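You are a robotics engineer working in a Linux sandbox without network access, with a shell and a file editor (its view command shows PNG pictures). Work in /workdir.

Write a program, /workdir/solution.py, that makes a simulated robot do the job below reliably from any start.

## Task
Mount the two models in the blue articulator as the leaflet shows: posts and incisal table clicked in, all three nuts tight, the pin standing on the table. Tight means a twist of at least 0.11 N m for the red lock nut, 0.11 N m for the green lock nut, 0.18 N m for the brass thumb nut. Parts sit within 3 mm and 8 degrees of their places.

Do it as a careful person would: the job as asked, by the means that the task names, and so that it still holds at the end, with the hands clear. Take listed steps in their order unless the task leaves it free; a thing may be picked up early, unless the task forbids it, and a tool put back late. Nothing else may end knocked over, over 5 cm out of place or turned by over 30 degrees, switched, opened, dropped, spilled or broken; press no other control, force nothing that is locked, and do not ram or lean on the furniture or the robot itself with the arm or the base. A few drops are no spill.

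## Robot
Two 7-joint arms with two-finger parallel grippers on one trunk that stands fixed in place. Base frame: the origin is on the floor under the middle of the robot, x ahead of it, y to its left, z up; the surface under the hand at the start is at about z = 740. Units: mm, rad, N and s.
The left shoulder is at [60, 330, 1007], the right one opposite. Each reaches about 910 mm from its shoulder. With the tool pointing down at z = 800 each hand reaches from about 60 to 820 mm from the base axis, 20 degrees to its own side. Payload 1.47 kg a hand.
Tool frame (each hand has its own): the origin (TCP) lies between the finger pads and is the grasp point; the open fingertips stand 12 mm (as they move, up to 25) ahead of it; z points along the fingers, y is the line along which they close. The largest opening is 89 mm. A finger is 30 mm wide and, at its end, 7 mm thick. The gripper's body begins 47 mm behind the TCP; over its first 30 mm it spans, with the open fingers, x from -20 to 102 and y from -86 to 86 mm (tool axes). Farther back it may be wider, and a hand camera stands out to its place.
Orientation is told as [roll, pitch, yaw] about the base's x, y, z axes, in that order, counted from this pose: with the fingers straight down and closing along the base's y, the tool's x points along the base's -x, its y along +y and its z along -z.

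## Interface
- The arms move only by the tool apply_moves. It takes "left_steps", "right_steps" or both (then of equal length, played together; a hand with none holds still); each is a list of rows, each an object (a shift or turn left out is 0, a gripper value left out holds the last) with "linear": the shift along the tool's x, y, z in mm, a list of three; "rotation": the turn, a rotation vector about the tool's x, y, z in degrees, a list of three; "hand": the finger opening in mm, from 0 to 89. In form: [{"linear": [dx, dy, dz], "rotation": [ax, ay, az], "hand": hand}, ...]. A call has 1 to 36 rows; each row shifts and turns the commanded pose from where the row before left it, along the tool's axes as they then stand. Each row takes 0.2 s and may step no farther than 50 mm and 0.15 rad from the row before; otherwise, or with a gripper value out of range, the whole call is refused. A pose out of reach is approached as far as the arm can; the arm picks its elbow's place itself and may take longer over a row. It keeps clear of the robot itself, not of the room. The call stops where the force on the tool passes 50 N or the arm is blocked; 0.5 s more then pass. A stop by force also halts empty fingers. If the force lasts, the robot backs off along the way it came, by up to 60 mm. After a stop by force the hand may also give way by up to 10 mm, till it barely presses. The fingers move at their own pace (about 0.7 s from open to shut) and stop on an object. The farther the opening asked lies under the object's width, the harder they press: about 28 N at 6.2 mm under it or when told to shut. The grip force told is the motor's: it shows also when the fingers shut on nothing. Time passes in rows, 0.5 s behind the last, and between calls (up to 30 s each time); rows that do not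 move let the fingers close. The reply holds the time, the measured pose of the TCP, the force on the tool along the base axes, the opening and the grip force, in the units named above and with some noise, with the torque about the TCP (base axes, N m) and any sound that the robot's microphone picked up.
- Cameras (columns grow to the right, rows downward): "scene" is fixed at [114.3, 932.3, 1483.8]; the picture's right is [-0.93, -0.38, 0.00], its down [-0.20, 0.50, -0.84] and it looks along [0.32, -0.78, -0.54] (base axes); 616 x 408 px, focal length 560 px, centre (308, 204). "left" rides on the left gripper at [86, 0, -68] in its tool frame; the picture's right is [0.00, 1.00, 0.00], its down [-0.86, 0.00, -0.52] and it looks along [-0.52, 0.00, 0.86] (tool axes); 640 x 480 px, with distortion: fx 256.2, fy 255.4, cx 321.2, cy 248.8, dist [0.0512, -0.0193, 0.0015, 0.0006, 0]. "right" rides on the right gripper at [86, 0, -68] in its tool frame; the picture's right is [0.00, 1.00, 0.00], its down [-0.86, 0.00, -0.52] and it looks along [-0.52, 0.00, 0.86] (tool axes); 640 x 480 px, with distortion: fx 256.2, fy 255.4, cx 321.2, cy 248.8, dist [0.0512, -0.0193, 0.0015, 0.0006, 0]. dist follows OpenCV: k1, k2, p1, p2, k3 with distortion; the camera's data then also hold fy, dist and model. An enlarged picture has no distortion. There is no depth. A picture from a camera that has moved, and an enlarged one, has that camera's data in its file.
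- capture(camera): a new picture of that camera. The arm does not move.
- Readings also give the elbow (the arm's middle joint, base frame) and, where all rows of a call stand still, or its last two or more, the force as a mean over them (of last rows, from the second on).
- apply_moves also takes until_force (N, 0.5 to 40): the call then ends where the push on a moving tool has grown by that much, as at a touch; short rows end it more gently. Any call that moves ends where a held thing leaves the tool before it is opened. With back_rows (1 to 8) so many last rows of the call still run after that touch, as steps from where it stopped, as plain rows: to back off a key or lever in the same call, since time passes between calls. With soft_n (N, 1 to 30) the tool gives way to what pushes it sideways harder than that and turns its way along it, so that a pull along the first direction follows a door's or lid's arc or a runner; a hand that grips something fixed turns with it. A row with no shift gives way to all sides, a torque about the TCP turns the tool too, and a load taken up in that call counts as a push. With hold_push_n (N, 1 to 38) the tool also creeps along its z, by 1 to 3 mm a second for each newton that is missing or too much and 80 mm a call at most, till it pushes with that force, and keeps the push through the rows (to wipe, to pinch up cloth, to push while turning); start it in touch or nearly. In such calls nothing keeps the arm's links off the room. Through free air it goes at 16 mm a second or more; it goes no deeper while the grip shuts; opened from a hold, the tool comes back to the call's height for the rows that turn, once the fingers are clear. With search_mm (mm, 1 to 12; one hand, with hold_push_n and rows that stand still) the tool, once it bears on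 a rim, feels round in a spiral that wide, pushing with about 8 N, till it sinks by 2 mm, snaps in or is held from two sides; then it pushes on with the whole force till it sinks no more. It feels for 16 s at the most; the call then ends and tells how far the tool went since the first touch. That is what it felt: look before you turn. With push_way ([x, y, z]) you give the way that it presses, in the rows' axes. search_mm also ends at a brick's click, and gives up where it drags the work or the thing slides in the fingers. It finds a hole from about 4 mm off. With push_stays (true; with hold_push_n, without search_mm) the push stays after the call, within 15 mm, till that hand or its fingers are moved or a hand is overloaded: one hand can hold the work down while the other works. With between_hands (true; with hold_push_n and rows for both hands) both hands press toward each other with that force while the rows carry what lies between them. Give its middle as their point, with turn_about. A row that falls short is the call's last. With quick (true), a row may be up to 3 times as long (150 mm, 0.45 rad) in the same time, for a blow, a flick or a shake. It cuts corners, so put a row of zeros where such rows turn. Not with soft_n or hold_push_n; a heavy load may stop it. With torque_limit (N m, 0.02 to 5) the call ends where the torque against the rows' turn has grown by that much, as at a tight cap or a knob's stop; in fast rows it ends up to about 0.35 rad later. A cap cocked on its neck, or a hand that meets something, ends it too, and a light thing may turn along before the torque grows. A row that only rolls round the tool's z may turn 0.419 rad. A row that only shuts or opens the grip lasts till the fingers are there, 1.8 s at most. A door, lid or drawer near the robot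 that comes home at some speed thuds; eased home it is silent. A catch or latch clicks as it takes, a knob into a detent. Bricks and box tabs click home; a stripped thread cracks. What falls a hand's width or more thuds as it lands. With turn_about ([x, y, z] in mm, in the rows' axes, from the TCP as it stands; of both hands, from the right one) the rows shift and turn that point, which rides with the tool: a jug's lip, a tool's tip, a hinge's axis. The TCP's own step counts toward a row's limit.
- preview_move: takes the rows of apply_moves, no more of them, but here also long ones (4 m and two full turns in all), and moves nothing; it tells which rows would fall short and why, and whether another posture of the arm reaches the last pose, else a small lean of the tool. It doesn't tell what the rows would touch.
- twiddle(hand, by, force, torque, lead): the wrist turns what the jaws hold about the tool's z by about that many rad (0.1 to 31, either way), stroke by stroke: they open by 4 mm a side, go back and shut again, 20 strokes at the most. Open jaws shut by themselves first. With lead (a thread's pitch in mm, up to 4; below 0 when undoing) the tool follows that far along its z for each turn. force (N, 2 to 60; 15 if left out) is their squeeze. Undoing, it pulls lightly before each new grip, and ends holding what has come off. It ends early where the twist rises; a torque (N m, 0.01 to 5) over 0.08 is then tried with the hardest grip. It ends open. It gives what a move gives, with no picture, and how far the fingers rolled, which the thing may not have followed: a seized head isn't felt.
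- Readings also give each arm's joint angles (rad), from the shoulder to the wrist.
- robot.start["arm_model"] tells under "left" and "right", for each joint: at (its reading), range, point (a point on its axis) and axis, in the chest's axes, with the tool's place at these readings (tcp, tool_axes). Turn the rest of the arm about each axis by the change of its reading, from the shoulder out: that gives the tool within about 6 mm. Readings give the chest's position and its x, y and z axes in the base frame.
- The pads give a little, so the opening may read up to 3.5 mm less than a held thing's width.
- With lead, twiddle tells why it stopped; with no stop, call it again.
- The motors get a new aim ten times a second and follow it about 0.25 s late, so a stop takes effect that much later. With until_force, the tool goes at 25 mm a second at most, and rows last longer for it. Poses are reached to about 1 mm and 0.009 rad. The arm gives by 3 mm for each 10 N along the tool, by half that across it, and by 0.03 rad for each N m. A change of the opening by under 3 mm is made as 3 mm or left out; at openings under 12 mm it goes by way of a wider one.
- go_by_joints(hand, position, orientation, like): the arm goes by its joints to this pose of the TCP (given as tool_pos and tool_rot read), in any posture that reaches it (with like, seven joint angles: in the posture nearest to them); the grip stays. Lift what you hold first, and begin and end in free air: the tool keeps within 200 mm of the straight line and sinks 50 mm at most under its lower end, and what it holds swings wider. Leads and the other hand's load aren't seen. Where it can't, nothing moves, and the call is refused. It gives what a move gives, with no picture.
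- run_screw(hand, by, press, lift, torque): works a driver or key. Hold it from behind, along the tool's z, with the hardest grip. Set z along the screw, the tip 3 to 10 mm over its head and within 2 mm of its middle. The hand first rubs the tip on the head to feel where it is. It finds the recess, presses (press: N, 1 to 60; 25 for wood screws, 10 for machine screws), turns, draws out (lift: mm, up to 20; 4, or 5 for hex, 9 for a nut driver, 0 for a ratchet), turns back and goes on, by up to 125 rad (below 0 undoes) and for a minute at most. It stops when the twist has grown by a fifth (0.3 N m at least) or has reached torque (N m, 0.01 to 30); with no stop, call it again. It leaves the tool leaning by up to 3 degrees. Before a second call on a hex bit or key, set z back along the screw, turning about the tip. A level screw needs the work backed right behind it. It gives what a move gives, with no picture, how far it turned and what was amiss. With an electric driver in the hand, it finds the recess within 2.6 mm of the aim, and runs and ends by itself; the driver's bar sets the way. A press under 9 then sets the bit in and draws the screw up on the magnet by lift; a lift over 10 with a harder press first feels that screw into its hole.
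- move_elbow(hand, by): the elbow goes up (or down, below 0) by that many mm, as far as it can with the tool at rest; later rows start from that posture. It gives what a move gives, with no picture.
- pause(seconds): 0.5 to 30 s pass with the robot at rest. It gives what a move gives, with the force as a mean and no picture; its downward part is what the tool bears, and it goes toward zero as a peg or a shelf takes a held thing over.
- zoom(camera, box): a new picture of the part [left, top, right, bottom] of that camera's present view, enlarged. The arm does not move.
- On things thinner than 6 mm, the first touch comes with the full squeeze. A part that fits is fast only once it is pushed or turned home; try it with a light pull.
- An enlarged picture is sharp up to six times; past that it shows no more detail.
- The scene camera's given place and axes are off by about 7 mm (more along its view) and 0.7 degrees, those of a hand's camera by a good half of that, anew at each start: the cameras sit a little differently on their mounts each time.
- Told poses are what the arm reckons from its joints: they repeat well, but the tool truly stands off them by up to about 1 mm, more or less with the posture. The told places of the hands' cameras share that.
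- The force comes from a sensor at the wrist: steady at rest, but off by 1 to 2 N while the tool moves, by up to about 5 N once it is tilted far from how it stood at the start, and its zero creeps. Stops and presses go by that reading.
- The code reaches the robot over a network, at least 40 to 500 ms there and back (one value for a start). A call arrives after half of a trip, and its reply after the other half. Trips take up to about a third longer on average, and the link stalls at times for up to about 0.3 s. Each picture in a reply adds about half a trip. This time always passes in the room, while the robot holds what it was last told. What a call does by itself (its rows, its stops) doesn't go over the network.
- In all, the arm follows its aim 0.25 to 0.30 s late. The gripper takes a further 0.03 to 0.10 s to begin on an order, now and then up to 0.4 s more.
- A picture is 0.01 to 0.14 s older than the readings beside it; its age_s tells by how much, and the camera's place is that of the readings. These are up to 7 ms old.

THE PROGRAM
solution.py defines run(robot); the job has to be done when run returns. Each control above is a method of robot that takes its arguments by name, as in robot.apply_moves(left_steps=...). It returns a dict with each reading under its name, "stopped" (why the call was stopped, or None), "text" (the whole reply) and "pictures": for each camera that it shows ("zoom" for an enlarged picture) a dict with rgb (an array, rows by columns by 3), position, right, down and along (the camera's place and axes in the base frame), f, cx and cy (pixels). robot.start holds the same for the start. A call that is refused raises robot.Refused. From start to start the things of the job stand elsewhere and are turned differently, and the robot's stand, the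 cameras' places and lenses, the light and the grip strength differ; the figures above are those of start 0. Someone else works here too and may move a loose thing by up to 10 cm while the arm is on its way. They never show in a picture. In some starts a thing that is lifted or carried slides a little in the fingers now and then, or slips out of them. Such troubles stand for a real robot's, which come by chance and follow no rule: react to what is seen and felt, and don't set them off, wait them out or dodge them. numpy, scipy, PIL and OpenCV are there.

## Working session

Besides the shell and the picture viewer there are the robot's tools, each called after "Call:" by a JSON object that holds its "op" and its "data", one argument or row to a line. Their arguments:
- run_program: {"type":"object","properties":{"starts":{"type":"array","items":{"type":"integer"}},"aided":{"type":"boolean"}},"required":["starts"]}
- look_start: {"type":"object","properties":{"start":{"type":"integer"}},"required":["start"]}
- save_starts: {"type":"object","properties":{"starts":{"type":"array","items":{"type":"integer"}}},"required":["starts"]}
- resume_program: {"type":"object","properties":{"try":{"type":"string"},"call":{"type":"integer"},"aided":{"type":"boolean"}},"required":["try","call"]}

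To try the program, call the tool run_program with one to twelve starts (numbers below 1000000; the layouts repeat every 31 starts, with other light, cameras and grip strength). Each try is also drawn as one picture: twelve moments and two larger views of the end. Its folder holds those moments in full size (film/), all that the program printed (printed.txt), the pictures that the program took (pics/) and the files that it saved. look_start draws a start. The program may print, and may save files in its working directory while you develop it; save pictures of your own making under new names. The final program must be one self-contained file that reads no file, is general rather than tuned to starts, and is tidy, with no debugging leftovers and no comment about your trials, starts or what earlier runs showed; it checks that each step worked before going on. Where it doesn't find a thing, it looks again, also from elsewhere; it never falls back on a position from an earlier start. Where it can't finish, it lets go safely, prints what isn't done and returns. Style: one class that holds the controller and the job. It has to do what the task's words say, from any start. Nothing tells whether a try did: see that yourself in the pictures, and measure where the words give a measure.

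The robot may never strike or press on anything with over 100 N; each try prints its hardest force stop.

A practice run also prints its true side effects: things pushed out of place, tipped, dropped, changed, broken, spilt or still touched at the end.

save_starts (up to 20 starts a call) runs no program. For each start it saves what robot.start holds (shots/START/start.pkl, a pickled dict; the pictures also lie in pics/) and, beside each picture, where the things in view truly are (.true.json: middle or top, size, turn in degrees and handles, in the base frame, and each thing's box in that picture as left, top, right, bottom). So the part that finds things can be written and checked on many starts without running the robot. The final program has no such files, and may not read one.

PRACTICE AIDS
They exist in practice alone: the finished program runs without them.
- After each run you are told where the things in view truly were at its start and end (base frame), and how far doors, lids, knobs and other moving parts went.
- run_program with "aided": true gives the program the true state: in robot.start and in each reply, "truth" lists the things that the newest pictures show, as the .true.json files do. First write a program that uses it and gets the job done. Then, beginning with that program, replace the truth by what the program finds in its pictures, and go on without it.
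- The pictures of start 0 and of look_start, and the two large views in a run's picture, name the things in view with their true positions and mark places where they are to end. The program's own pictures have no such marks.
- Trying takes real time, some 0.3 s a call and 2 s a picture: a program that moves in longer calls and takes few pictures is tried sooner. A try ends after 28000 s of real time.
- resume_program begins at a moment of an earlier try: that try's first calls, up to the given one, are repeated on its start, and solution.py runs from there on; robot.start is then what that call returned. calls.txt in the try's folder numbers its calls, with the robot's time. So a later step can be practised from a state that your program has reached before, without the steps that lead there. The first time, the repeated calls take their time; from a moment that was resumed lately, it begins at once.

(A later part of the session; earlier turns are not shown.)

```bash
cd /workdir && wc -l src/*.py && cat src/c_job.py | sed -n 1,420p
```

```text
  476 src/a_geo.py
  244 src/b_parts.py
  951 src/c_job.py
  130 src/d_dev.py
    4 src/e_run.py
 1805 total
GOOD, FAIR = 0.38, 0.3  # shares of a model's edges that a sure and a likely fit meet


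class Articulator:
    """The controller of both arms, and the job."""

    def __init__(self, robot):
        self.robot = robot
        self.reading = dict(robot.start)
        self.parts = make_parts()
        self.aim = {hand: self.tool(hand) for hand in SIDE}
        self.mount = {hand: MOUNT for hand in SIDE}
        self.shoulder = {hand: np.add(robot.start['chest position'], robot.start['arm_model'][hand]['point'][0])
                         for hand in SIDE}
        self.lens = {hand: robot.start['pictures'][hand] for hand in SIDE}
        self.parked = set()
        self.where = {}
        self.held = None
        self.mounted = []
        self.racked = set(RACKED)
        self.leeway = {name: 2.3 if name in STACK else 3.5 for name in ORDER}
        self.strangers = np.zeros((0, 3))
        self.misses = []
        self.shaken = False
        self.snapped = False
        self.bias = 0.0

    # ------------------------------------------------------------ moving

    def note(self, reply):
        self.reading.update(reply)
        self.snapped |= 'snap' in str(reply.get('heard'))
        return reply

    def tool(self, hand):
        T = np.eye(4)
        T[:3, :3] = Rotation.from_euler('xyz', self.reading[hand + '_tool_rot']).as_matrix()
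        T[:3, 3] = self.reading[hand + '_tool_pos']
        return T @ DOWN

    def opening(self, hand):
        return self.reading[hand + '_grip_width']

    def force(self, hand):
        return np.array(self.reading[hand + '_contact_force'], float)

    def holding(self, hand):
        return self.held is not None and self.held.hand == hand

    def play(self, hand, poses, grip=None, rest=0, **options):
        """Takes the tool through the poses, one a row. Returns why it was stopped, if it was."""
        poses = list(poses) + [poses[-1] if len(poses) else self.aim[hand]] * rest
        for first in range(0, len(poses), 36):
            rows = []
            for T in poses[first:first + 36]:
                step = inv(self.aim[hand]) @ T
                rows.append({'linear': step[:3, 3].tolist(), 'rotation': (turn_of(step) / DEG).tolist()})
                self.aim[hand] = T
            if grip is not None:
                rows[0]['hand'] = float(np.clip(grip, 0, 89))
            stopped = self.note(self.robot.apply_moves(**{hand + '_steps': rows}, **options))['stopped']
            distance, angle = gap(self.aim[hand], self.tool(hand))
            if stopped or distance > 2 or angle > 0.015 or 'hold_push_n' in options:
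                self.aim[hand] = self.tool(hand)
            if stopped or (distance > 6 or angle > 0.06) and 'hold_push_n' not in options:
                return stopped or 'fell short'
        return None

    def line(self, hand, goal, step=40.0, **options):
        return self.play(hand, between(self.aim[hand], goal, step), **options)

    def approach(self, hand, goal, height):
        """Sinks to about a height over the goal, taking out the lag that friction leaves in the joints."""
        self.line(hand, self.within_reach(hand, raised(goal, max(height + 4, self.aim[hand][2, 3] - goal[2, 3]))), 15)
        for level in height + np.array([4, 2, 1, 0, -0.5, -1, -1.5]):
            stopped = self.line(hand, raised(goal, level), 4, rest=2, until_force=7)
            if stopped:
                return stopped
            miss, self.bias = inv(raised(goal, level)) @ self.tool(hand), np.clip(self.force(hand)[2], -4, 4)
            if level < height + 3 and np.hypot(*(self.tool(hand) - goal)[:2, 3]) < 0.35:
                break
            self.aim[hand] = raised(goal, level) @ pose(0.6 * miss[:3, 3], 0.6 * turn_of(miss))
        return None

    def grip(self, hand, opening):
        self.play(hand, [], grip=opening, rest=3)

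    def slack(self, hand, T):
        """How much farther the arm could stretch at this pose."""
        flange = T[:3, 3] - 247 * T[:3, 2] - self.shoulder[hand]
        along = flange @ T[:3, 2]
        return 631 - np.hypot(along, np.linalg.norm(flange - along * T[:3, 2]) - 76)

    def within_reach(self, hand, T):
        inward = unit((self.shoulder[hand] - T[:3, 3]) * [1, 1, 0])
        for _ in range(4):
            T = pose(inward * max(0.0, -self.slack(hand, T))) @ T
        return T

    def bearing(self, hand, point):
        return np.arctan2(point[1] - self.shoulder[hand][1], point[0] - self.shoulder[hand][0])

    def wrist(self, hand, T):
        """The wrist's turn, from its stop with the camera toward the shoulder."""
        return wrap(SIDE[hand] * (yaw_of(T) - self.bearing(hand, T[:3, 3])) - 155 * DEG) + 155 * DEG

    def bend(self, hand, T):
        """About the sine of the wrist's bend; to get below zero, the forearm tends to roll over."""
        flange = T[:3, 3] - 247 * T[:3, 2] - self.shoulder[hand]
        span = np.clip(np.linalg.norm(flange), 100, 648)
        pitch = np.arcsin(-unit(flange)[2]) + np.arccos((span ** 2 + 351 ** 2 - 298 ** 2) / (2 * 351 * span))
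        return -np.sin(pitch) * T[:3, 2] @ unit(flange * [1, 1, 0]) - np.cos(pitch) * T[2, 2]

    def obstacles(self, *without):
        clouds = [apply(T, self.parts[name].model.cloud) for name, T in self.where.items() if name not in without]
        return np.concatenate(clouds + [self.strangers])

    def distance(self, points, *without):
        """How near the points come to anything, as seen from above."""
        return cKDTree(self.obstacles(*without)[:, :2]).query(points[:, :2])[0].min()

    def route(self, hand, goal, rise, retreat):
        """Up, across and down, with the wrist turning the way round that its joint allows."""
        start = self.aim[hand]
        turned = self.reading[hand + '_joint angles'][6] + np.pi - 15 * DEG
        first = turned + wrap(self.wrist(hand, start) - turned)
        yaws = [self.bearing(hand, T[:3, 3]) + SIDE[hand] * turn
                for T, turn in ((start, first), (goal, self.wrist(hand, goal)))]
        leans = [flat(yaw=-yaw) @ T for yaw, T in zip(yaws, (start, goal))]
        corners = [start]
        for t in np.linspace(0, 1, 2 + int(max(abs(yaws[1] - yaws[0]) / 0.25, gap(start, goal)[0] / 78))):
            T = flat(yaw=yaws[0] + t * (yaws[1] - yaws[0])) @ leans[0] @ pose(turn=t * turn_of(inv(leans[0]) @ leans[1]))
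            T[:3, 3] = start[:3, 3] + t * (goal[:3, 3] - start[:3, 3])
            T[0, 3] -= retreat * min(1.0, 4 * t, 4 - 4 * t)
            if rise:
                T[2, 3] = max(start[2, 3], goal[2, 3]) + rise
            corners.append(self.within_reach(hand, T))
        corners.append(goal)
        return [T for A, B in zip(corners, corners[1:]) if np.dot(gap(A, B), [1, 100]) > 0.01 for T in between(A, B)]

    def fly(self, hand, goal, grip=None):
        """Goes to a pose in free air, by the lowest route that keeps clear of everything."""
        cloud, opening = self.obstacles(), max(self.opening(hand), grip or 0)
        load = self.holding(hand) and (cKDTree(cloud), apply(self.held.pose, self.parts[self.held.name].model.cloud[::3]))

        def clearance(T):
            free = min(hand_clearance(T, opening, cloud), *heights(T, opening))
            if load:
                points = apply(T, load[1])
                free = min(free, load[0].query(points, distance_upper_bound=40)[0].min(), points[:, 2].min() - TABLE)
            return free

        wanted = min(18.0, clearance(self.aim[hand]) - 1, clearance(goal) - 1)
        best, path = -1.0, []
        for rise, retreat in ((0, 0), (1, 0), (30, 0), (60, 0), (95, 0), (60, 70), (130, 0), (110, 80), (170, 130)):
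            poses = self.route(hand, goal, rise, retreat)
            free = min(map(clearance, poses), default=wanted)
            if free > best:
                best, path = free, poses
            if free >= wanted:
                break
        stopped = self.play(hand, path, grip=grip, rest=2)
        if not stopped and gap(self.tool(hand), goal)[0] > 1.5:
            stopped = self.line(hand, goal, rest=2)
        return not stopped and np.dot(gap(self.tool(hand), goal), [1, 100]) < 8

    def travel(self, hand, goal, grip=None):
        """Takes a hand to a pose over the work, with the other one out of its way. Tells if it got there."""
        self.park('left' if hand == 'right' else 'right')
        for _ in range(2):
            if self.twisted(hand):
                self.note(self.robot.move_elbow(hand=hand, by=150))
                self.aim[hand] = self.tool(hand)
            if self.twisted(hand, 1.9 if self.holding(hand) else 1.0):
                self.park(hand)
            self.parked.discard(hand)
            arrived = self.fly(hand, goal, grip)
            if not self.twisted(hand, 1.9):
                break
        return arrived

    def twisted(self, hand, limit=1.0):
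        return np.abs(np.take(self.reading[hand + '_joint angles'], [2, 4])).max() > limit

    def park(self, hand):
        """Takes a hand aside and, if its arm has wound itself up, back to a plain posture."""
        rest = tool_pose(self.shoulder[hand] + (400, 200 * SIDE[hand], -20), 120 * DEG * SIDE[hand])
        if hand in self.parked:
            return
        if self.tool(hand)[2, 3] < rest[2, 3] + 40:
            self.fly(hand, rest)
        if self.twisted(hand) or gap(self.tool(hand), rest)[0] > 10:
            try:
                self.note(self.robot.go_by_joints(hand=hand, position=rest[:3, 3].tolist(),
                                                  orientation=[0, 0, yaw_of(rest)], like=PLAIN_POSTURE))
                self.aim[hand] = self.tool(hand)
            except self.robot.Refused:
                self.fly(hand, rest)
        self.parked.add(hand)

    # ------------------------------------------------------------ looking

    def pixels(self, hand, T, points):
        """Where points would lie in the hand camera's whole picture with the tool at T."""
        lens, d = self.lens[hand], apply(inv(T @ self.mount[hand]), points)
        xy = d[:, :2] / np.maximum(d[:, 2:], 1.0)
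        r2 = np.minimum((xy ** 2).sum(1, keepdims=True), 2.5)
        return xy * (1 + lens['dist'][0] * r2 + lens['dist'][1] * r2 ** 2) * lens['f'] + [lens['cx'], lens['cy']]

    def shoot(self, hand, points, margin=0.0, name=None):
        """An enlarged picture of the points and a margin round them, with what could hide the named part in it."""
        T, size = self.tool(hand), np.array(self.lens[hand]['rgb'].shape[1::-1])
        pixels = self.pixels(hand, T, np.concatenate([points + d for d in np.r_[np.eye(3)[:2], -np.eye(3)[:2]] * margin]))
        low, high = pixels.min(0) - 3, pixels.max(0) + 3
        half = size * np.clip(((high - low) / size).max(), 1 / 6, 1) / 2
        middle = np.clip((low + high) / 2, half, size - half)
        area = np.round(np.r_[middle - half, middle + half]).astype(int).tolist()
        picture = self.robot.zoom(camera=hand, box=area)['pictures']['zoom']
        axes = np.stack([picture['right'], picture['down'], picture['along']], 1)
        T[:3, :3] = Rotation.from_matrix(axes @ MOUNT[:3, :3].T).as_matrix()
        carried = {self.held.name: T @ self.held.pose} if self.holding(hand) else {}
        others = [(self.parts[other].model, at) for other, at in {**self.where, **carried}.items()
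                  if other != name and np.linalg.norm(at[:2, 3] - points[:, :2].mean(0)) < 200]
        return SimpleNamespace(hand=hand, tool=T, camera=T @ self.mount[hand], f=picture['f'], cx=picture['cx'],
                               cy=picture['cy'], image=cv2.GaussianBlur(picture['rgb'].astype(np.float32), (0, 0), 1.0),
                               others=[(finger_model(round(self.opening(hand))), T)] + others)

    def wide_view(self, hand):
        view = self.shoot(hand, apply(self.tool(hand), [(0, 0, 200)]), 900)
        view.tones = tones(view)
        return view

    def measure(self, hand, name, guess, span=4.0, swing=6 * DEG, doubt=(0.6, 0.004)):
        """Fits a part within span and swing of a guess; doubt is that in its height and lean."""
        p = self.parts[name]
        shot = self.shoot(hand, apply(guess, p.model.corners), span + 2, name)
        step = max(1.0, span / 9)
        turn = 1.6 * step / np.linalg.norm((p.model.high - p.model.low)[:2] / 2.4)
        count = int(min(swing, np.pi / p.fold) / turn + 0.5) if p.fold else 0
        poses = [about(guess, guess[:3, 3], (0, 0, k * turn)) for k in range(-count, count + 1)]
        spread = (3, 3, doubt[0], doubt[1], doubt[1], 0.1 if p.fold else 1e-4)
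        fits = [refine([shot], p.model, T, spread, 1.5 * step)
                for T in search([shot], p.model, poses, lattice(np.eye(3)[:2], span, step), step)]
        return max(fits, key=lambda fit: fit[1], default=(guess, 0.0)) + (shot,)

    def fit_held(self, shot, guess, span, swing, keep, skews=(0,)):
        """The best fit of the held part, slid by span and swung by swing degrees at most between the pads.

        Returns its worth, which also grows with how much of the part it shows, its pose and its score.
        """
        p, step, closing = self.parts[self.held.name], max(1.0, span / 14), shot.tool[:3, 1]
        pads = apply(shot.tool, (0, 0, fingertip(self.opening(shot.hand)) - self.held.hold.depth / 2))
        poses = [about(guess, pads, (closing * a + np.cross(closing, guess[:3, 2]) * b) * DEG)
                 for a in range(-swing, swing + 1, 3) for b in skews]
        spread = (1, 1, 0.6, 0.03, 0.03, 0.04 if p.fold else 1e-4)
        starts = [guess] + search([shot], p.model, poses, lattice(shot.tool[:3, [0, 2]].T, span, step), step, keep)
        fits = [refine([shot], p.model, T, spread, 2.0) for T in starts]
        return max(((score * shown([shot], p.model, T) ** 0.5 * (1.05 if T is fits[0][0] else 1), T, score)
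                    for T, score in fits), key=lambda fit: fit[0])

    def measure_held(self, hand):
        """Finds how the part sits between the fingers, looking again if it has moved far. Returns the score."""
        name = self.held.name
        skews = range(-8, 9, 2) if self.parts[name].tall else (0,)
        for _ in range(3):
            shot = self.shoot(hand, apply(self.tool(hand) @ self.held.pose, self.parts[name].model.corners), 7, name)
            guess = shot.tool @ self.held.pose
            near = self.fit_held(shot, guess, 6, 12, 3, skews)
            far = self.fit_held(shot, self.fit_held(shot, guess, 21, 27, 6)[1], 5, 12, 3, skews)
            _, T, score = far if far[0] > 1.1 * near[0] else near
            self.held.pose = inv(shot.tool) @ T
            if np.dot(gap(guess, T), [1, 30]) < 4:
                break
        return score

    def go_round(self, hand, points, distance):
        """Stops the hand at up to five poses round the points, from which its camera sees them ahead of the fingers."""
        middle, cloud = (points.min(0) + points.max(0)) / 2, self.obstacles()
        sight = apply(self.mount[hand], (0, -0.17 * distance, 0.985 * distance))
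        for turn, tilts in ((25, (-15, -25)), (85, (10, -5, -20)), (150, (0, 20, 35, 50)), (225, (20, 35, 5, 50)),
                            (295, (-10, 5, -25))):
            for tilt in tilts:
                T = tool_pose(middle, self.bearing(hand, middle) + SIDE[hand] * turn * DEG, tilt * DEG)
                T = self.within_reach(hand, T @ pose(-sight))
                pixels = self.pixels(hand, T, points)
                seen = (pixels > 10).all() and (pixels < (630, 340)).all()
                if seen and 10 * DEG < self.wrist(hand, T) < 320 * DEG and hand_clearance(T, 89, cloud) > 25:
                    if self.travel(hand, T, 89):
                        yield T
                    break

    def calibrate(self, hand):
        """Finds how the camera sits on the hand, from views of the frame all round."""
        frame, shots = self.parts['frame'].model, []
        for _ in self.go_round(hand, apply(self.where['frame'], frame.corners), 240):
            guess = shots[-1].seen if shots else self.where['frame']
            T, _, shot = self.measure(hand, 'frame', guess, 18, 6 * DEG, (5, 0.015))
            shot.seen, score = refine([shot], frame, T, (3, 3, 5, 0.02, 0.02, 0.02))
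            shot.edges = find_edges(shot, frame, shot.seen, 0.8)
            shots += [shot] * int(score > 0.4)
        if len(shots) < 3:
            return False
        start, mount = flat(*shots[0].seen[:2, 3], TABLE, yaw_of(shots[0].seen)), self.mount[hand]

        def errors(x):
            return np.concatenate([edge_errors(s.edges, start @ flat(*x[6:10]),
                                               pose(x[10 + 3 * k:13 + 3 * k]) @ s.tool @ mount @ pose(x[:3], x[3:6]))
                                   for k, s in enumerate(shots)])

        spread = np.r_[4, 4, 5, 0.008, 0.008, 0.008, 20, 20, 0.2, 0.1, np.full(3 * len(shots), 0.25)]
        x = np.zeros(len(spread))
        for tolerance in (15, 5, 1.5, 0.5, 0.3):
            x, score = solve(errors, [s.edges for s in shots], x, spread, tolerance)
        if score > 0.4:
            self.mount[hand], self.where['frame'] = mount @ pose(x[:3], x[3:6]), start @ flat(*x[6:10])
        return score > 0.4

    # ------------------------------------------------------------ finding

    def survey(self, names, everywhere=False):
        """Looks over the table for these parts, first where the first one was. Returns the views, and what is missing."""
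        before, quality, views = dict(self.where), dict.fromkeys(names, 0.0), []
        stations = [('left', 420, 150), ('left', 680, 150), ('right', 420, -290), ('right', 680, -290)]
        if not everywhere and names[0] in before:
            stations.sort(key=lambda s: np.linalg.norm(before[names[0]][:2, 3] - s[1:] - (60, 0)))
        further = [('right', 540, -70), ('left', 540, 330), ('right', 540, -460), ('left', 330, -60)]
        for hand, x, y in stations + further:
            if min(quality.values()) > 0.2 and (len(views) >= len(stations) or not everywhere):
                break
            T = tool_pose((0, 0, 0), np.pi, 27 * DEG)
            T = self.within_reach(hand, pose((x, y, TABLE + 380) - apply(T, self.mount[hand][:3, 3])) @ T)
            if not self.travel(hand, T, None if self.holding(hand) else 89):
                continue
            view = self.wide_view(hand)
            views.append(view)
            for name in names:
                p = self.parts[name]
                for likeness, guess in spots(view, p.model, p.colour, p.fold):
                    if name == 'rack':
                        likeness, guess = self.face_rack(view, likeness, guess, before)
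                    known = quality[name] > 0.3 and gap(guess, self.where[name])[0] < 25
                    taken = not everywhere and name in ORDER and self.distance(guess[None, :3, 3], name) < 8
                    if likeness > max(0.35, quality[name]) and not known and not taken:
                        swing = 12 * DEG if np.ptp(p.model.corners) > 100 else np.pi
                        T, score, _ = self.measure(hand, name, guess, 16, swing, (3, 0.01))
                        if score > (FAIR if everywhere else GOOD) and likeness * score > quality[name]:
                            quality[name] = likeness * score
                            self.settle(name, upright(T))
        return views, [name for name in names if not quality[name]]

    def face_rack(self, view, likeness, guess, before):
        """Tells the rack from other white bars, and which way round it stands, by its last place or its posts."""
        turns = [guess, guess @ flat(yaw=np.pi)]
        if 'rack' in before:
            T = min(turns, key=lambda T: gap(T, before['rack'])[1])
            return 1.5 * likeness * (gap(T, before['rack'])[0] < 190), T
        head = [[(x, y, 65) for x in (-12, -6, 0, 6, 12) for y in (-12, 0, 12)]]
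        masks = {name: painted(view, self.parts[name].colour).astype(np.float32) for name in POSTS}
        shares = [np.mean([min(1.0, 5 * sample(mask, project(view, apply(T @ RACKED[name], head))[0]).mean())
                           for name, mask in masks.items()]) for T in turns]
        return 1.8 * likeness * max(shares), turns[np.argmax(shares)]

    def settle(self, name, T):
        """Notes where a part stands, and with it what it carries."""
        if name == 'frame':
            self.where.update({rider: T @ inv(self.where[name]) @ self.where[rider] for rider in self.mounted})
        if name == 'rack':
            self.where.update({rider: T @ RACKED[rider] for rider in self.racked})
        self.where[name] = T

    def map_table(self, names):
        """Finds these parts, and takes everything else on the table as something to keep clear of."""
        views, missing = self.survey(names, everywhere=True)
        if missing:
            raise RuntimeError('cannot find the ' + ' or the '.join(missing))
        self.strangers = relief(views, [(self.parts[name].model, self.where[name]) for name in names])

    def hunt(self, name, place):
        """Looks round a place for a part, whichever way up it may lie. Tells if it is found."""
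        p, place = self.parts[name], np.r_[place[:2], TABLE]
        hand = max(SIDE, key=lambda hand: self.slack(hand, tool_pose(place, 0)))
        alike = [(self.parts[other].model, T) for other, T in self.where.items()
                 if other != name and self.parts[other].colour == p.colour]
        alike += [(MOUTH, self.where['rack'] @ RACKED[post]) for post in POSTS if p.colour == 'black']
        views = [self.wide_view(hand) for _ in self.go_round(hand, place + lattice(np.eye(3)[:2], 40, 40), 280)]
        found = lumps(views, p.colour, alike, self.obstacles(name)) if len(views) > 1 else []
        found = [(np.linalg.norm(point - place) - 25 * np.log(size), point) for point, size in found
                 if cKDTree(self.strangers[:, :2]).query(point[:2])[0] > 6]
        for _, point in sorted(found, key=lambda f: f[0])[:3]:
            reach = np.linalg.norm(p.model.corners - p.head, axis=1).max() + 6
            ring = point + np.c_[circle(reach, corners=8), np.zeros(8)]
            shots = [self.shoot(hand, ring, 0, name) for _ in self.go_round(hand, point + 0.6 * (ring - point), 220)]
            shots.sort(key=lambda shot: unit(point - shot.camera[:3, 3])[2])
            T, score = fit_any_way(shots, p.model, p.fold, p.head, point) if len(shots) > 1 else (None, 0.0)
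            if score > GOOD:
                self.racked.discard(name)
                self.where[name] = upright(T) if standing(T) else T
                return True
        return False

    def find(self, name, fallen=False):
        """Looks for a part that has been moved, on its own or with the rack, or that has fallen."""
        last = apply(self.where[name], self.parts[name].model.middle)
        if name in self.racked:
            self.survey(['rack'])
            if np.linalg.norm(apply(self.where[name], self.parts[name].model.middle) - last) > 6:
                return
        places = sorted(product((450, 690), (-280, 0, 280)), key=lambda place: np.linalg.norm(last[:2] - place))
        ways = [partial(self.hunt, name, place) for place in [last] + places + [last] if name in ORDER]
        if name not in RACKED:
            ways.insert(int(fallen), lambda: not self.survey([name])[1])
            ways.append(lambda: not self.survey([name])[1])
        if not any(way() for way in ways):
            raise RuntimeError(f'cannot find the {name}')

    def locate(self, hand, name):
        """Measures a part from where the hand is. Tells if it was there; if not, it is looked for."""
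        guess = self.where[name]
        doubt = (0.6, 0.004) if standing(guess) else (0.8, 0.03)
        for span, swing in ((5, 6), (16, 25), (45, 45))[:3 if name == 'frame' else 2 - tumbled(guess)]:
```

```bash
cd /workdir && cat src/c_job.py | sed -n 420,860p
```

```text
        for span, swing in ((5, 6), (16, 25), (45, 45))[:3 if name == 'frame' else 2 - tumbled(guess)]:
            T, score, _ = self.measure(hand, name, guess, span, swing * DEG, doubt)
            if score > (FAIR if tumbled(guess) else GOOD):
                if not tumbled(guess) or gap(T, guess)[0] >= 2:
                    self.settle(name, upright(T) if standing(guess) else T)
                return True
        self.find(name, tumbled(guess))
        return False

    # ------------------------------------------------------------ choosing a grasp

    def awkwardness(self, hand, T, opening, lift, cloud):
        """What speaks against gripping or letting go at this pose, coming from above; inf if it can't be done."""
        lean, (tips, body) = lean_of(T @ DOWN) / DEG, heights(T, opening)
        if lean > 80 or tips < 0.3 or body < 3:
            return np.inf
        slack, wrist = min(self.slack(hand, T), self.slack(hand, raised(T, lift))), abs(self.wrist(hand, T) / DEG - 166)
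        if slack < 0 or wrist > 156 - max(0.0, lean - 25):
            return np.inf
        cloud = cloud[cloud[:, 2] > TABLE + min(tips, body) - 2]
        free = min(body + 10, *(hand_clearance(raised(T, h), opening, cloud) for h in (0, 8, 20, lift)))
        if free < 1.5:
            return np.inf
        strain = 0.25 * max(0.0, lean - 48) + 0.15 * max(0.0, wrist - 125) + 60 * max(0.0, -self.bend(hand, T))
        return lean / 2 + 60 / free + 30 / (slack + 8) + strain

    def best_target(self, name, hand, hold, G, targets, cloud, limit=np.inf):
        """The cost and pose of the best target for a part in the grasp G, if one comes under the limit."""
        p, best = self.parts[name], (limit, None)
        for target in targets:
            cost = drawback(p, target)
            if cost < best[0]:
                cost += self.awkwardness(hand, target @ G, hold.gape - 1, max(40, p.entry + 8), cloud)
                best = (cost, target) if cost < best[0] else best
        return best

    def plan(self, name, source, targets, ways, limit=np.inf):
        """The handiest hand, and of the ways a hold and grasp, to take a part from its source to a target."""
        clouds = [self.obstacles() if tumbled(source) else self.obstacles(name),
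                  self.obstacles(name, *self.mounted * (name == 'frame'))]
        near = [cloud[np.linalg.norm(cloud[:, :2] - T[:2, 3], axis=1) < 340]
                for cloud, T in zip(clouds, [source] + targets)]
        best = None
        for (hold, G), hand in product(ways, SIDE):
            cost = (hand in self.parked) + 0.7 * min(gap(self.aim[hand], source @ G)[1], 1.0)
            opening, least = hold.width + 11 if tumbled(source) else hold.gape + 4, lean_of(source @ G @ DOWN) / DEG / 2
            cost += self.awkwardness(hand, source @ G, opening, 40, near[0]) if cost + least < limit else np.inf
            if cost < limit:
                cost += 30 * sum(np.dot(gap(source @ G, T), [1, 60]) < 16 for T in self.misses)
                more, target = self.best_target(name, hand, hold, squared(hold, G), targets, near[1], limit - cost)
                if target is not None:
                    limit = cost + more
                    best = SimpleNamespace(cost=limit, name=name, hand=hand, hold=hold, grasp=G, opening=opening,
                                           target=target)
        return best

    def seats(self, name):
        """All the poses that count as a part's seat."""
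        fold = self.parts[name].fold or 12
        return [self.where['frame'] @ self.parts[name].seat @ flat(yaw=2 * np.pi * k / fold) for k in range(fold)]

    def nearest_seat(self, name):
        return min(self.seats(name), key=lambda T: gap(T, self.where[name])[1])

    def plan_mounting(self, name):
        """A grasp that takes a part straight to its seat. Of parts that lie tumbled, only tall ones go that way."""
        p, source = self.parts[name], self.where[name]
        if not tumbled(source):
            return self.plan(name, source, self.seats(name), grasps(p.grips, p.tilt))
        ways = [(hold, G) for hold in (p.grips + p.spare) * p.tall for hold, G in pinches(hold, source)
                if lean_of(G @ DOWN) < (p.tilt + 9) * DEG]
        return self.plan(name, source, self.seats(name), ways)

    def plan_righting(self, name):
        """The grasp and the landing at a free place that bring a tumbled part nearest to upright."""
        p, source, best = self.parts[name], self.where[name], None
        for spots, hold in product(islice(self.clearings(name), 4), p.grips + p.spare):
            ways = pinches(hold, source)
            best = ways and self.plan(name, source, landings(p, hold, spots), ways, best.cost if best else np.inf) or best
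        return best

    def plan_moving(self, name, shun):
        """A grasp and a free place for a part: clear of the shunned points, or else one to mount it from."""
        p = self.parts[name]
        for spots in self.clearings(name, shun):
            if not len(shun):
                spots = [T for T in spots if self.plan(name, T, self.seats(name), grasps(p.grips, 0))]
            plan = spots and self.plan(name, self.where[name], spots, grasps(p.grips + p.spare, 44))
            if plan:
                return plan
        return None

    def plan_nudge(self, name):
        """The hand, its first pose and the shift of a push with shut fingers that takes a part into the open."""
        points, others = apply(self.where[name], self.parts[name].model.cloud), self.obstacles(name)
        middle, cloud = points.mean(0), self.obstacles()
        beneath = (cKDTree(points[:, :2]).query(others[:, :2])[0] < 2) & (others[:, 2] < middle[2])
        level = others[beneath, 2].max(initial=TABLE) + 2
        walls, ground = cKDTree(others[others[:, 2] > level]), cKDTree(others[:, :2])
        tightest = min(3.0, walls.query(points)[0].min() - 1)

        def merit(shift):
            room = ground.query((points + shift)[:, :2])[0].min()
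            reach = max(self.slack(hand, tool_pose(middle + shift + (0, 0, 50), 0)) for hand in SIDE)
            return min(room, 45) + min(reach, 20) - 0.1 * np.linalg.norm(shift)

        shifts = np.concatenate([circle(length, corners=18) for length in (35, 60, 85)]) @ np.eye(2, 3)
        for shift in sorted(shifts, key=merit, reverse=True):
            if min(walls.query(points + t * shift)[0].min() for t in np.linspace(0, 1, 20)) < tightest:
                continue
            offers = []
            for yaw, tilt in product(range(0, 360, 20), (0, 20, -20, 40, -40)):
                T = tool_pose(middle, yaw * DEG, tilt * DEG) @ pose((np.sign(tilt) * 12, 0, -fingertip(0)))
                T = raised(T, level - TABLE - heights(T, 0)[0])
                while min(hand_clearance(raised(T, h), 0, points) for h in (0, 8, 20)) < 4:
                    T = pose(-3 * unit(shift)) @ T
                offers += [(self.awkwardness(hand, T, 0, 40, cloud), hand, T) for hand in SIDE]
            for cost, hand, T in sorted(offers, key=lambda offer: offer[0])[:12]:
                cost += sum(self.awkwardness(hand, pose(t * shift) @ T, 0, 40, others) for t in (0.33, 0.67, 1))
                if cost < np.inf:
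                    return hand, T, shift
        raise RuntimeError(f'cannot get hold of the {name}')

    def clearings(self, name, shun=()):
        """Free places for a part in easy reach, best first, each as its poses at twelve turns."""
        places = np.array(list(product(range(390, 640, 20), range(-380, 340, 20))), float)
        cloud, m = np.concatenate([self.obstacles(name), *shun]), self.parts[name].model
        room = cKDTree(cloud[:, :2]).query(places)[0] - max(np.linalg.norm(m.corners[:, :2], axis=1).max(), m.middle[2])
        merit = np.where(room > 8, np.minimum(room, 55), -np.inf)
        merit -= 0.08 * np.linalg.norm(places - (480, self.where['frame'][1, 3] / 2), axis=1)
        while np.isfinite(merit.max()):
            place = places[merit.argmax()]
            merit[np.linalg.norm(places - place, axis=1) < 70] = -np.inf
            yield [flat(*place, TABLE, yaw * DEG) for yaw in range(0, 360, 30)]

    # ------------------------------------------------------------ handling

    def push(self, hand, force, **options):
        """Presses straight down for a moment, giving way sideways."""
        options = options or {'soft_n': 2 if force > 10 else 1}
        return self.play(hand, [], rest=10, hold_push_n=float(np.clip(force + self.bias, 1, 38)),
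                         push_way=(-self.aim[hand][2, :3]).tolist(), **options)

    def touch(self, hand, goal, height, force=5):
        """Sinks from a height over the goal till something bears the hand."""
        return (self.approach(hand, goal, height)
                or self.line(hand, raised(goal, -8), 1.5, until_force=force))

    def rise(self, hand, height, **options):
        return self.line(hand, self.within_reach(hand, raised(self.aim[hand], height)), 10, rest=1, **options)

    def pick(self, plan):
        """Looks at the part once more and grips it. Tells if the fingers have it."""
        name, hand, hold = plan.name, plan.hand, plan.hold
        seen, cloud = self.where[name], self.obstacles()
        lookouts = [self.within_reach(hand, raised(seen @ plan.grasp, height)) for height in range(75, 180, 20)]
        self.travel(hand, max(lookouts, key=lambda T: min(12, hand_clearance(T, 89, cloud))), 89)
        if not self.locate(hand, name):
            return False
        goal = self.where[name] @ plan.grasp
        if np.dot(gap(seen, self.where[name]), [1, 40]) > 8 or self.slack(hand, raised(goal, 40)) < -5:
            return False
        self.grip(hand, plan.opening)
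        self.fly(hand, raised(goal, 40))
        if not self.line(hand, goal, 5, until_force=6, rest=1):
            self.grip(hand, 0)
            if -5 < self.opening(hand) - hold.width < 2.5:
                self.held = SimpleNamespace(name=name, hand=hand, hold=hold, source=self.where.pop(name))
                self.held.pose = inv(squared(hold, inv(self.held.source) @ self.tool(hand)))
                self.racked.discard(name)
                return True
            self.grip(hand, plan.opening)
        self.misses.append(goal)
        self.shaken |= name in ORDER and self.near_frame(name, 45)
        self.rise(hand, 60)
        return False

    def lift(self):
        """Raises the held part and tells if it came along. A post that slides between the pads is set back."""
        name, hand, source, start = self.held.name, self.held.hand, self.held.source, self.aim[self.held.hand]
        self.rise(hand, 40)
        if name not in POSTS or tumbled(source) or self.opening(hand) < self.held.hold.width - 4:
            return True
        if self.measure_held(hand) > GOOD and self.offset(source)[0] > 27:
            return True
        self.line(hand, start, 4, until_force=4)
        self.let_go()
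        self.where[name] = source
        self.misses.append(start)
        return False

    def still_held(self):
        """Tells if the part is between the fingers. If it has gone, it is looked for."""
        name, hand = self.held.name, self.held.hand
        if self.opening(hand) < self.held.hold.width - 4:
            self.grip(hand, 0)
        if self.opening(hand) > 3:
            return True
        self.where[name], self.held = upright(self.tool(hand) @ self.held.pose), None
        self.shaken |= self.near_frame(name, 45)
        self.find(name, fallen=True)
        self.shaken |= self.near_frame(name, 15)
        return False

    def near_frame(self, name, distance):
        frame, points = (apply(self.where[n], self.parts[n].model.cloud)[:, :2] for n in ('frame', name))
        return cKDTree(frame).query(points)[0].min() < distance

    def carry(self, target):
        """Takes the held part over a target and finds how it sits in the fingers. Tells if it is still held."""
        hand, height = self.held.hand, max(55, self.parts[self.held.name].entry + 20)
        if not self.still_held():
            return False
        arrived = self.travel(hand, self.within_reach(hand, raised(target @ inv(self.held.pose), height)))
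        if not self.still_held():
            return False
        self.held.sure = self.measure_held(hand) > GOOD and arrived
        return True

    def let_go(self, lift=True):
        name, hand = self.held.name, self.held.hand
        self.where[name] = self.tool(hand) @ self.held.pose
        self.grip(hand, self.held.hold.gape)
        self.held = None
        if lift:
            self.rise(hand, 35)
            self.rise(hand, 35)
            self.grip(hand, 89)

    def put_down(self, target):
        """Sets the held part on the table, and looks how it has come to rest."""
        name, hand = self.held.name, self.held.hand
        if self.carry(target):
            self.touch(hand, target @ inv(self.held.pose), 8, 4)
            if self.still_held():
                self.let_go()
                if standing(self.where[name]):
                    self.where[name] = upright(self.where[name])
                else:
                    self.find(name, fallen=True)

    def put_back(self):
        """Gets rid of the held part, at a free place."""
        name, hand, hold, cloud = self.held.name, self.held.hand, self.held.hold, self.obstacles()
        offers = [self.best_target(name, hand, hold, inv(self.held.pose), landings(self.parts[name], hold, spots), cloud)
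                  for spots in islice(self.clearings(name), 4)]
        self.put_down(min(offers + [(1e6, self.held.source)], key=lambda offer: offer[0])[1])

    def nudge(self, name):
        """Pushes a part that can't be gripped where it lies into the open, and looks how it has come to rest."""
        hand, start, shift = self.plan_nudge(name)
        self.travel(hand, self.within_reach(hand, raised(start, 45)), 0)
        if not self.approach(hand, start, 2):
            self.line(hand, pose(shift) @ start, 4, until_force=6)
            self.where[name] = pose((self.tool(hand) - start)[:3, 3] * [1, 1, 0]) @ self.where[name]
        self.rise(hand, 45)
        self.find(name, fallen=True)

    def set_aside(self, name, shun=()):
        """Moves a part to a free place, setting it upright as far as the hand can."""
        plan = self.plan_righting(name) if tumbled(self.where[name]) else self.plan_moving(name, shun)
        if not plan and name in self.racked:
            raise RuntimeError(f'cannot get the {name} out of the rack')
        if not plan:
            self.nudge(name)
        elif self.pick(plan) and self.lift():
            self.put_down(plan.target)

    # ------------------------------------------------------------ bringing the frame within reach

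    def workable(self, frame, margin):
        """Tells if a hand can stand straight over each lock nut with the frame at this pose."""
        over = [frame @ self.parts[name].seat @ grasp(self.parts[name].grips[0], 0) for name in ('green nut', 'red nut')]
        return all(max(self.slack(hand, raised(T, 40)) for hand in SIDE) > margin for T in over)

    def plan_shift(self):
        """The shortest way to a workable pose of the frame: that pose, the ground swept and the parts in the way."""
        frame, outline = self.where['frame'], self.parts['frame'].model.cloud
        outline, best = outline[outline[:, 2] < 3], None
        loose = [name for name in self.where if name not in self.mounted and name not in self.racked and name != 'frame']
        clouds = {name: apply(self.where[name], self.parts[name].model.cloud) for name in loose}
        fixed = cKDTree(np.r_[self.strangers, clouds.pop('rack')][:, :2])
        trees = {name: cKDTree(cloud[:, :2]) for name, cloud in clouds.items()}
        steps = product(range(-150, 1, 5), range(-90, 91, 10), range(-20, 21, 10))
        for cost, (x, y, yaw) in sorted((np.hypot(x, y) + 0.8 * abs(yaw), (x, y, yaw)) for x, y, yaw in steps):
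            if best and cost > best[0]:
                break
            goal = pose((x, y, 0)) @ frame @ flat(yaw=yaw * DEG)
            if not self.workable(goal, 5):
                continue
            swept = np.concatenate([apply(T, outline) for T in between(frame, goal, 15) or [goal]])
            if fixed.query(swept[:, :2], distance_upper_bound=14)[0].min() > 14:
                blockers = [name for name, tree in trees.items()
                            if tree.query(swept[:, :2], distance_upper_bound=14)[0].min() < 14]
                if not best or cost + 30 * len(blockers) < best[0]:
                    best = (cost + 30 * len(blockers), goal, swept, blockers)
        if not best:
            raise RuntimeError('there is no room for the frame within reach')
        return best[1:]

    def shift_frame(self):
        """Slides the frame toward the robot, by a socket or a post, if its lock nuts would be out of reach."""
        for _ in range(10):
            if self.workable(self.where['frame'], -5 if self.mounted else 1) or 'red nut' in self.mounted:
                return
            goal, swept, blockers = self.plan_shift()
            if blockers:
                self.set_aside(blockers[0], [swept])
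                continue
            handles = self.parts['frame'].grips if 'red post' in self.mounted else self.parts['frame'].spare
            plan = self.plan('frame', self.where['frame'], [goal], grasps(handles, 32))
            if not plan:
                break
            if self.pick(plan):
                self.line(plan.hand, goal @ inv(self.held.pose), 3, rest=2)
                moved, self.where['frame'] = self.tool(plan.hand) @ self.held.pose, self.held.source
                self.grip(plan.hand, plan.hold.width + 10)
                self.held = None
                self.settle('frame', upright(moved))
                self.rise(plan.hand, 75)
                self.grip(plan.hand, 89)
                self.locate(plan.hand, 'frame')
        raise RuntimeError('cannot bring the frame within reach')

    # ------------------------------------------------------------ mounting

    def offset(self, seat):
        """How far the held part stands above its seat, and how far to the side."""
        shift = (inv(seat) @ self.tool(self.held.hand) @ self.held.pose)[:3, 3]
        return shift[2], np.hypot(*shift[:2])

    def true_seat(self, hand, name, place):
        """A part's seat, shifted as far as the part that it goes onto stands off its own."""
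        seat, base = self.where['frame'] @ place, BASES.get(name)
        if not base:
            return seat
        T, score, _ = self.measure(hand, base, self.where[base], 3, 3 * DEG, (0.6, 0.01))
        if score > GOOD + 0.1:
            self.where[base] = T
        point = raised(seat, self.parts[name].snug - 4)[:3, 3]
        shift = apply(self.where[base] @ inv(self.nearest_seat(base)), point) - point
        return pose(np.clip(shift, -3, 3) * [1, 1, 0]) @ seat

    def set_in(self, plan):
        """Lowers the held part into its seat. Tells if it went down as far as it should; if not, it is put back."""
        name, hand, p = plan.name, plan.hand, self.parts[plan.name]
        place, force = inv(self.where['frame']) @ plan.target, 3 if name in THREADS or name == 'pin' else 8
        for attempt in range(6):
            if not self.carry(self.where['frame'] @ place):
                return False
            if not self.held.sure:
                break
            if not self.locate(hand, 'frame'):
                continue
            seat = self.true_seat(hand, name, place)
            goal, highest = seat @ inv(self.held.pose), p.rest + (3 if name in THREADS else 1.2 + 0.2 * attempt)
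            if self.slack(hand, raised(goal, p.entry + 6)) < -5:
                break
            self.touch(hand, goal, p.snug)
            if not self.still_held():
                return False
            if self.offset(seat)[1] > 6:
                self.rise(hand, 20)
                break
            self.push(hand, force)
            crosswise = name == 'white plate' and 2.5 < self.offset(seat)[0] < 6.5
            if self.offset(seat)[0] > highest + 1 and not crosswise and (attempt and name != 'pin' or name in POSTS):
                self.push(hand, 10, search_mm=4)
                self.push(hand, force)
            if not self.still_held():
                return False
            high, aside = self.offset(seat)
            if p.rest * (name not in CLICKS) - 2 < high < highest and aside < 3.5:
                return True
            self.rise(hand, p.entry + 10 - min(high, p.entry))
            if crosswise:
                place = min((place @ flat(yaw=way * np.pi / 2) for way in (-1, 1)), key=lambda T: abs(
                    self.wrist(hand, self.where['frame'] @ T @ inv(self.held.pose)) - 165 * DEG))
        self.put_back()
        return False

    def feel_top(self, name, top):
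        """Sets nearly shut fingers on a face of a mounted part. Returns the hand, and the pose for a seated part."""
        face, cloud = self.where['frame'] @ self.parts[name].seat, self.obstacles(name)
        poses = [face @ tool_pose((0, 0, top + fingertip(8)), turn * DEG) for turn in (90, 270)]
        hand, goal = min(product(SIDE, poses), key=lambda way: self.awkwardness(*way, 8, 30, cloud)
                         + 5 * (way[0] in self.parked) + gap(self.aim[way[0]], way[1])[1])
        self.travel(hand, self.within_reach(hand, raised(goal, 45)))
        self.grip(hand, 8)
        self.touch(hand, goal, 16)
        return hand, goal

    def press_home(self, name):
        """Presses a part from above, harder and harder, till it clicks."""
        for _ in range(3):
            if self.snapped:
                break
            hand, _ = self.feel_top(name, CLICKS[name])
            for force in (12, 22, 31, 38, 38):
                if not self.snapped:
                    self.push(hand, force)
            self.push(hand, 1, soft_n=2)
            self.grip(hand, 14)
            self.rise(hand, 35)
            self.rise(hand, 35, grip=89)
            self.locate(hand, 'frame')
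        return self.snapped

    def roll(self, hand, angle, step, **options):
        turns = np.linspace(0, angle, int(abs(angle) / step) + 2)[1:]
        return self.play(hand, [self.aim[hand] @ flat(yaw=turn) for turn in turns], **options)

    def tighten(self, hand, name):
        """Runs a nut down its stud and gives it its twist. Tells if it is then down and tight."""
        (pitch, twist), hold = THREADS[name], self.parts[name].grips[0]
        nut = (self.where['frame'] @ self.parts[name].seat)[:3, 3]
        height = self.where[name][2, 3] + hold.floor + fingertip(hold.width)
        axis = tool_pose((*nut[:2], height), self.bearing(hand, nut) + SIDE[hand] * 165 * DEG)
        if hand in self.parked or self.tool(hand)[2, 3] > height + 30:
            self.travel(hand, raised(axis, 35))
        self.grip(hand, hold.width + 14)
        self.play(hand, self.route(hand, axis, 0, 0), rest=2)
        self.grip(hand, 0)
        self.push(hand, 3)
        for _ in range(4):
            reply = self.note(self.robot.twiddle(hand=hand, by=31, force=15, torque=0.08, lead=pitch))
            self.aim[hand] = self.tool(hand)
            if reply['stopped'] or self.aim[hand][2, 3] < height - self.parts[name].rest - 2:
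                break
        tight = False
        for _ in range(4):
            self.grip(hand, hold.width + 12)
            self.roll(hand, -0.9, 0.2)
            self.grip(hand, 0)
            self.push(hand, 8, soft_n=2)
            tight = 'torque' in str(self.roll(hand, 0.87, 0.025, hold_push_n=8, torque_limit=twist))
            if tight:
                break
        self.grip(hand, hold.width + 12)
        self.rise(hand, 35)
        self.rise(hand, 35, grip=89)
```

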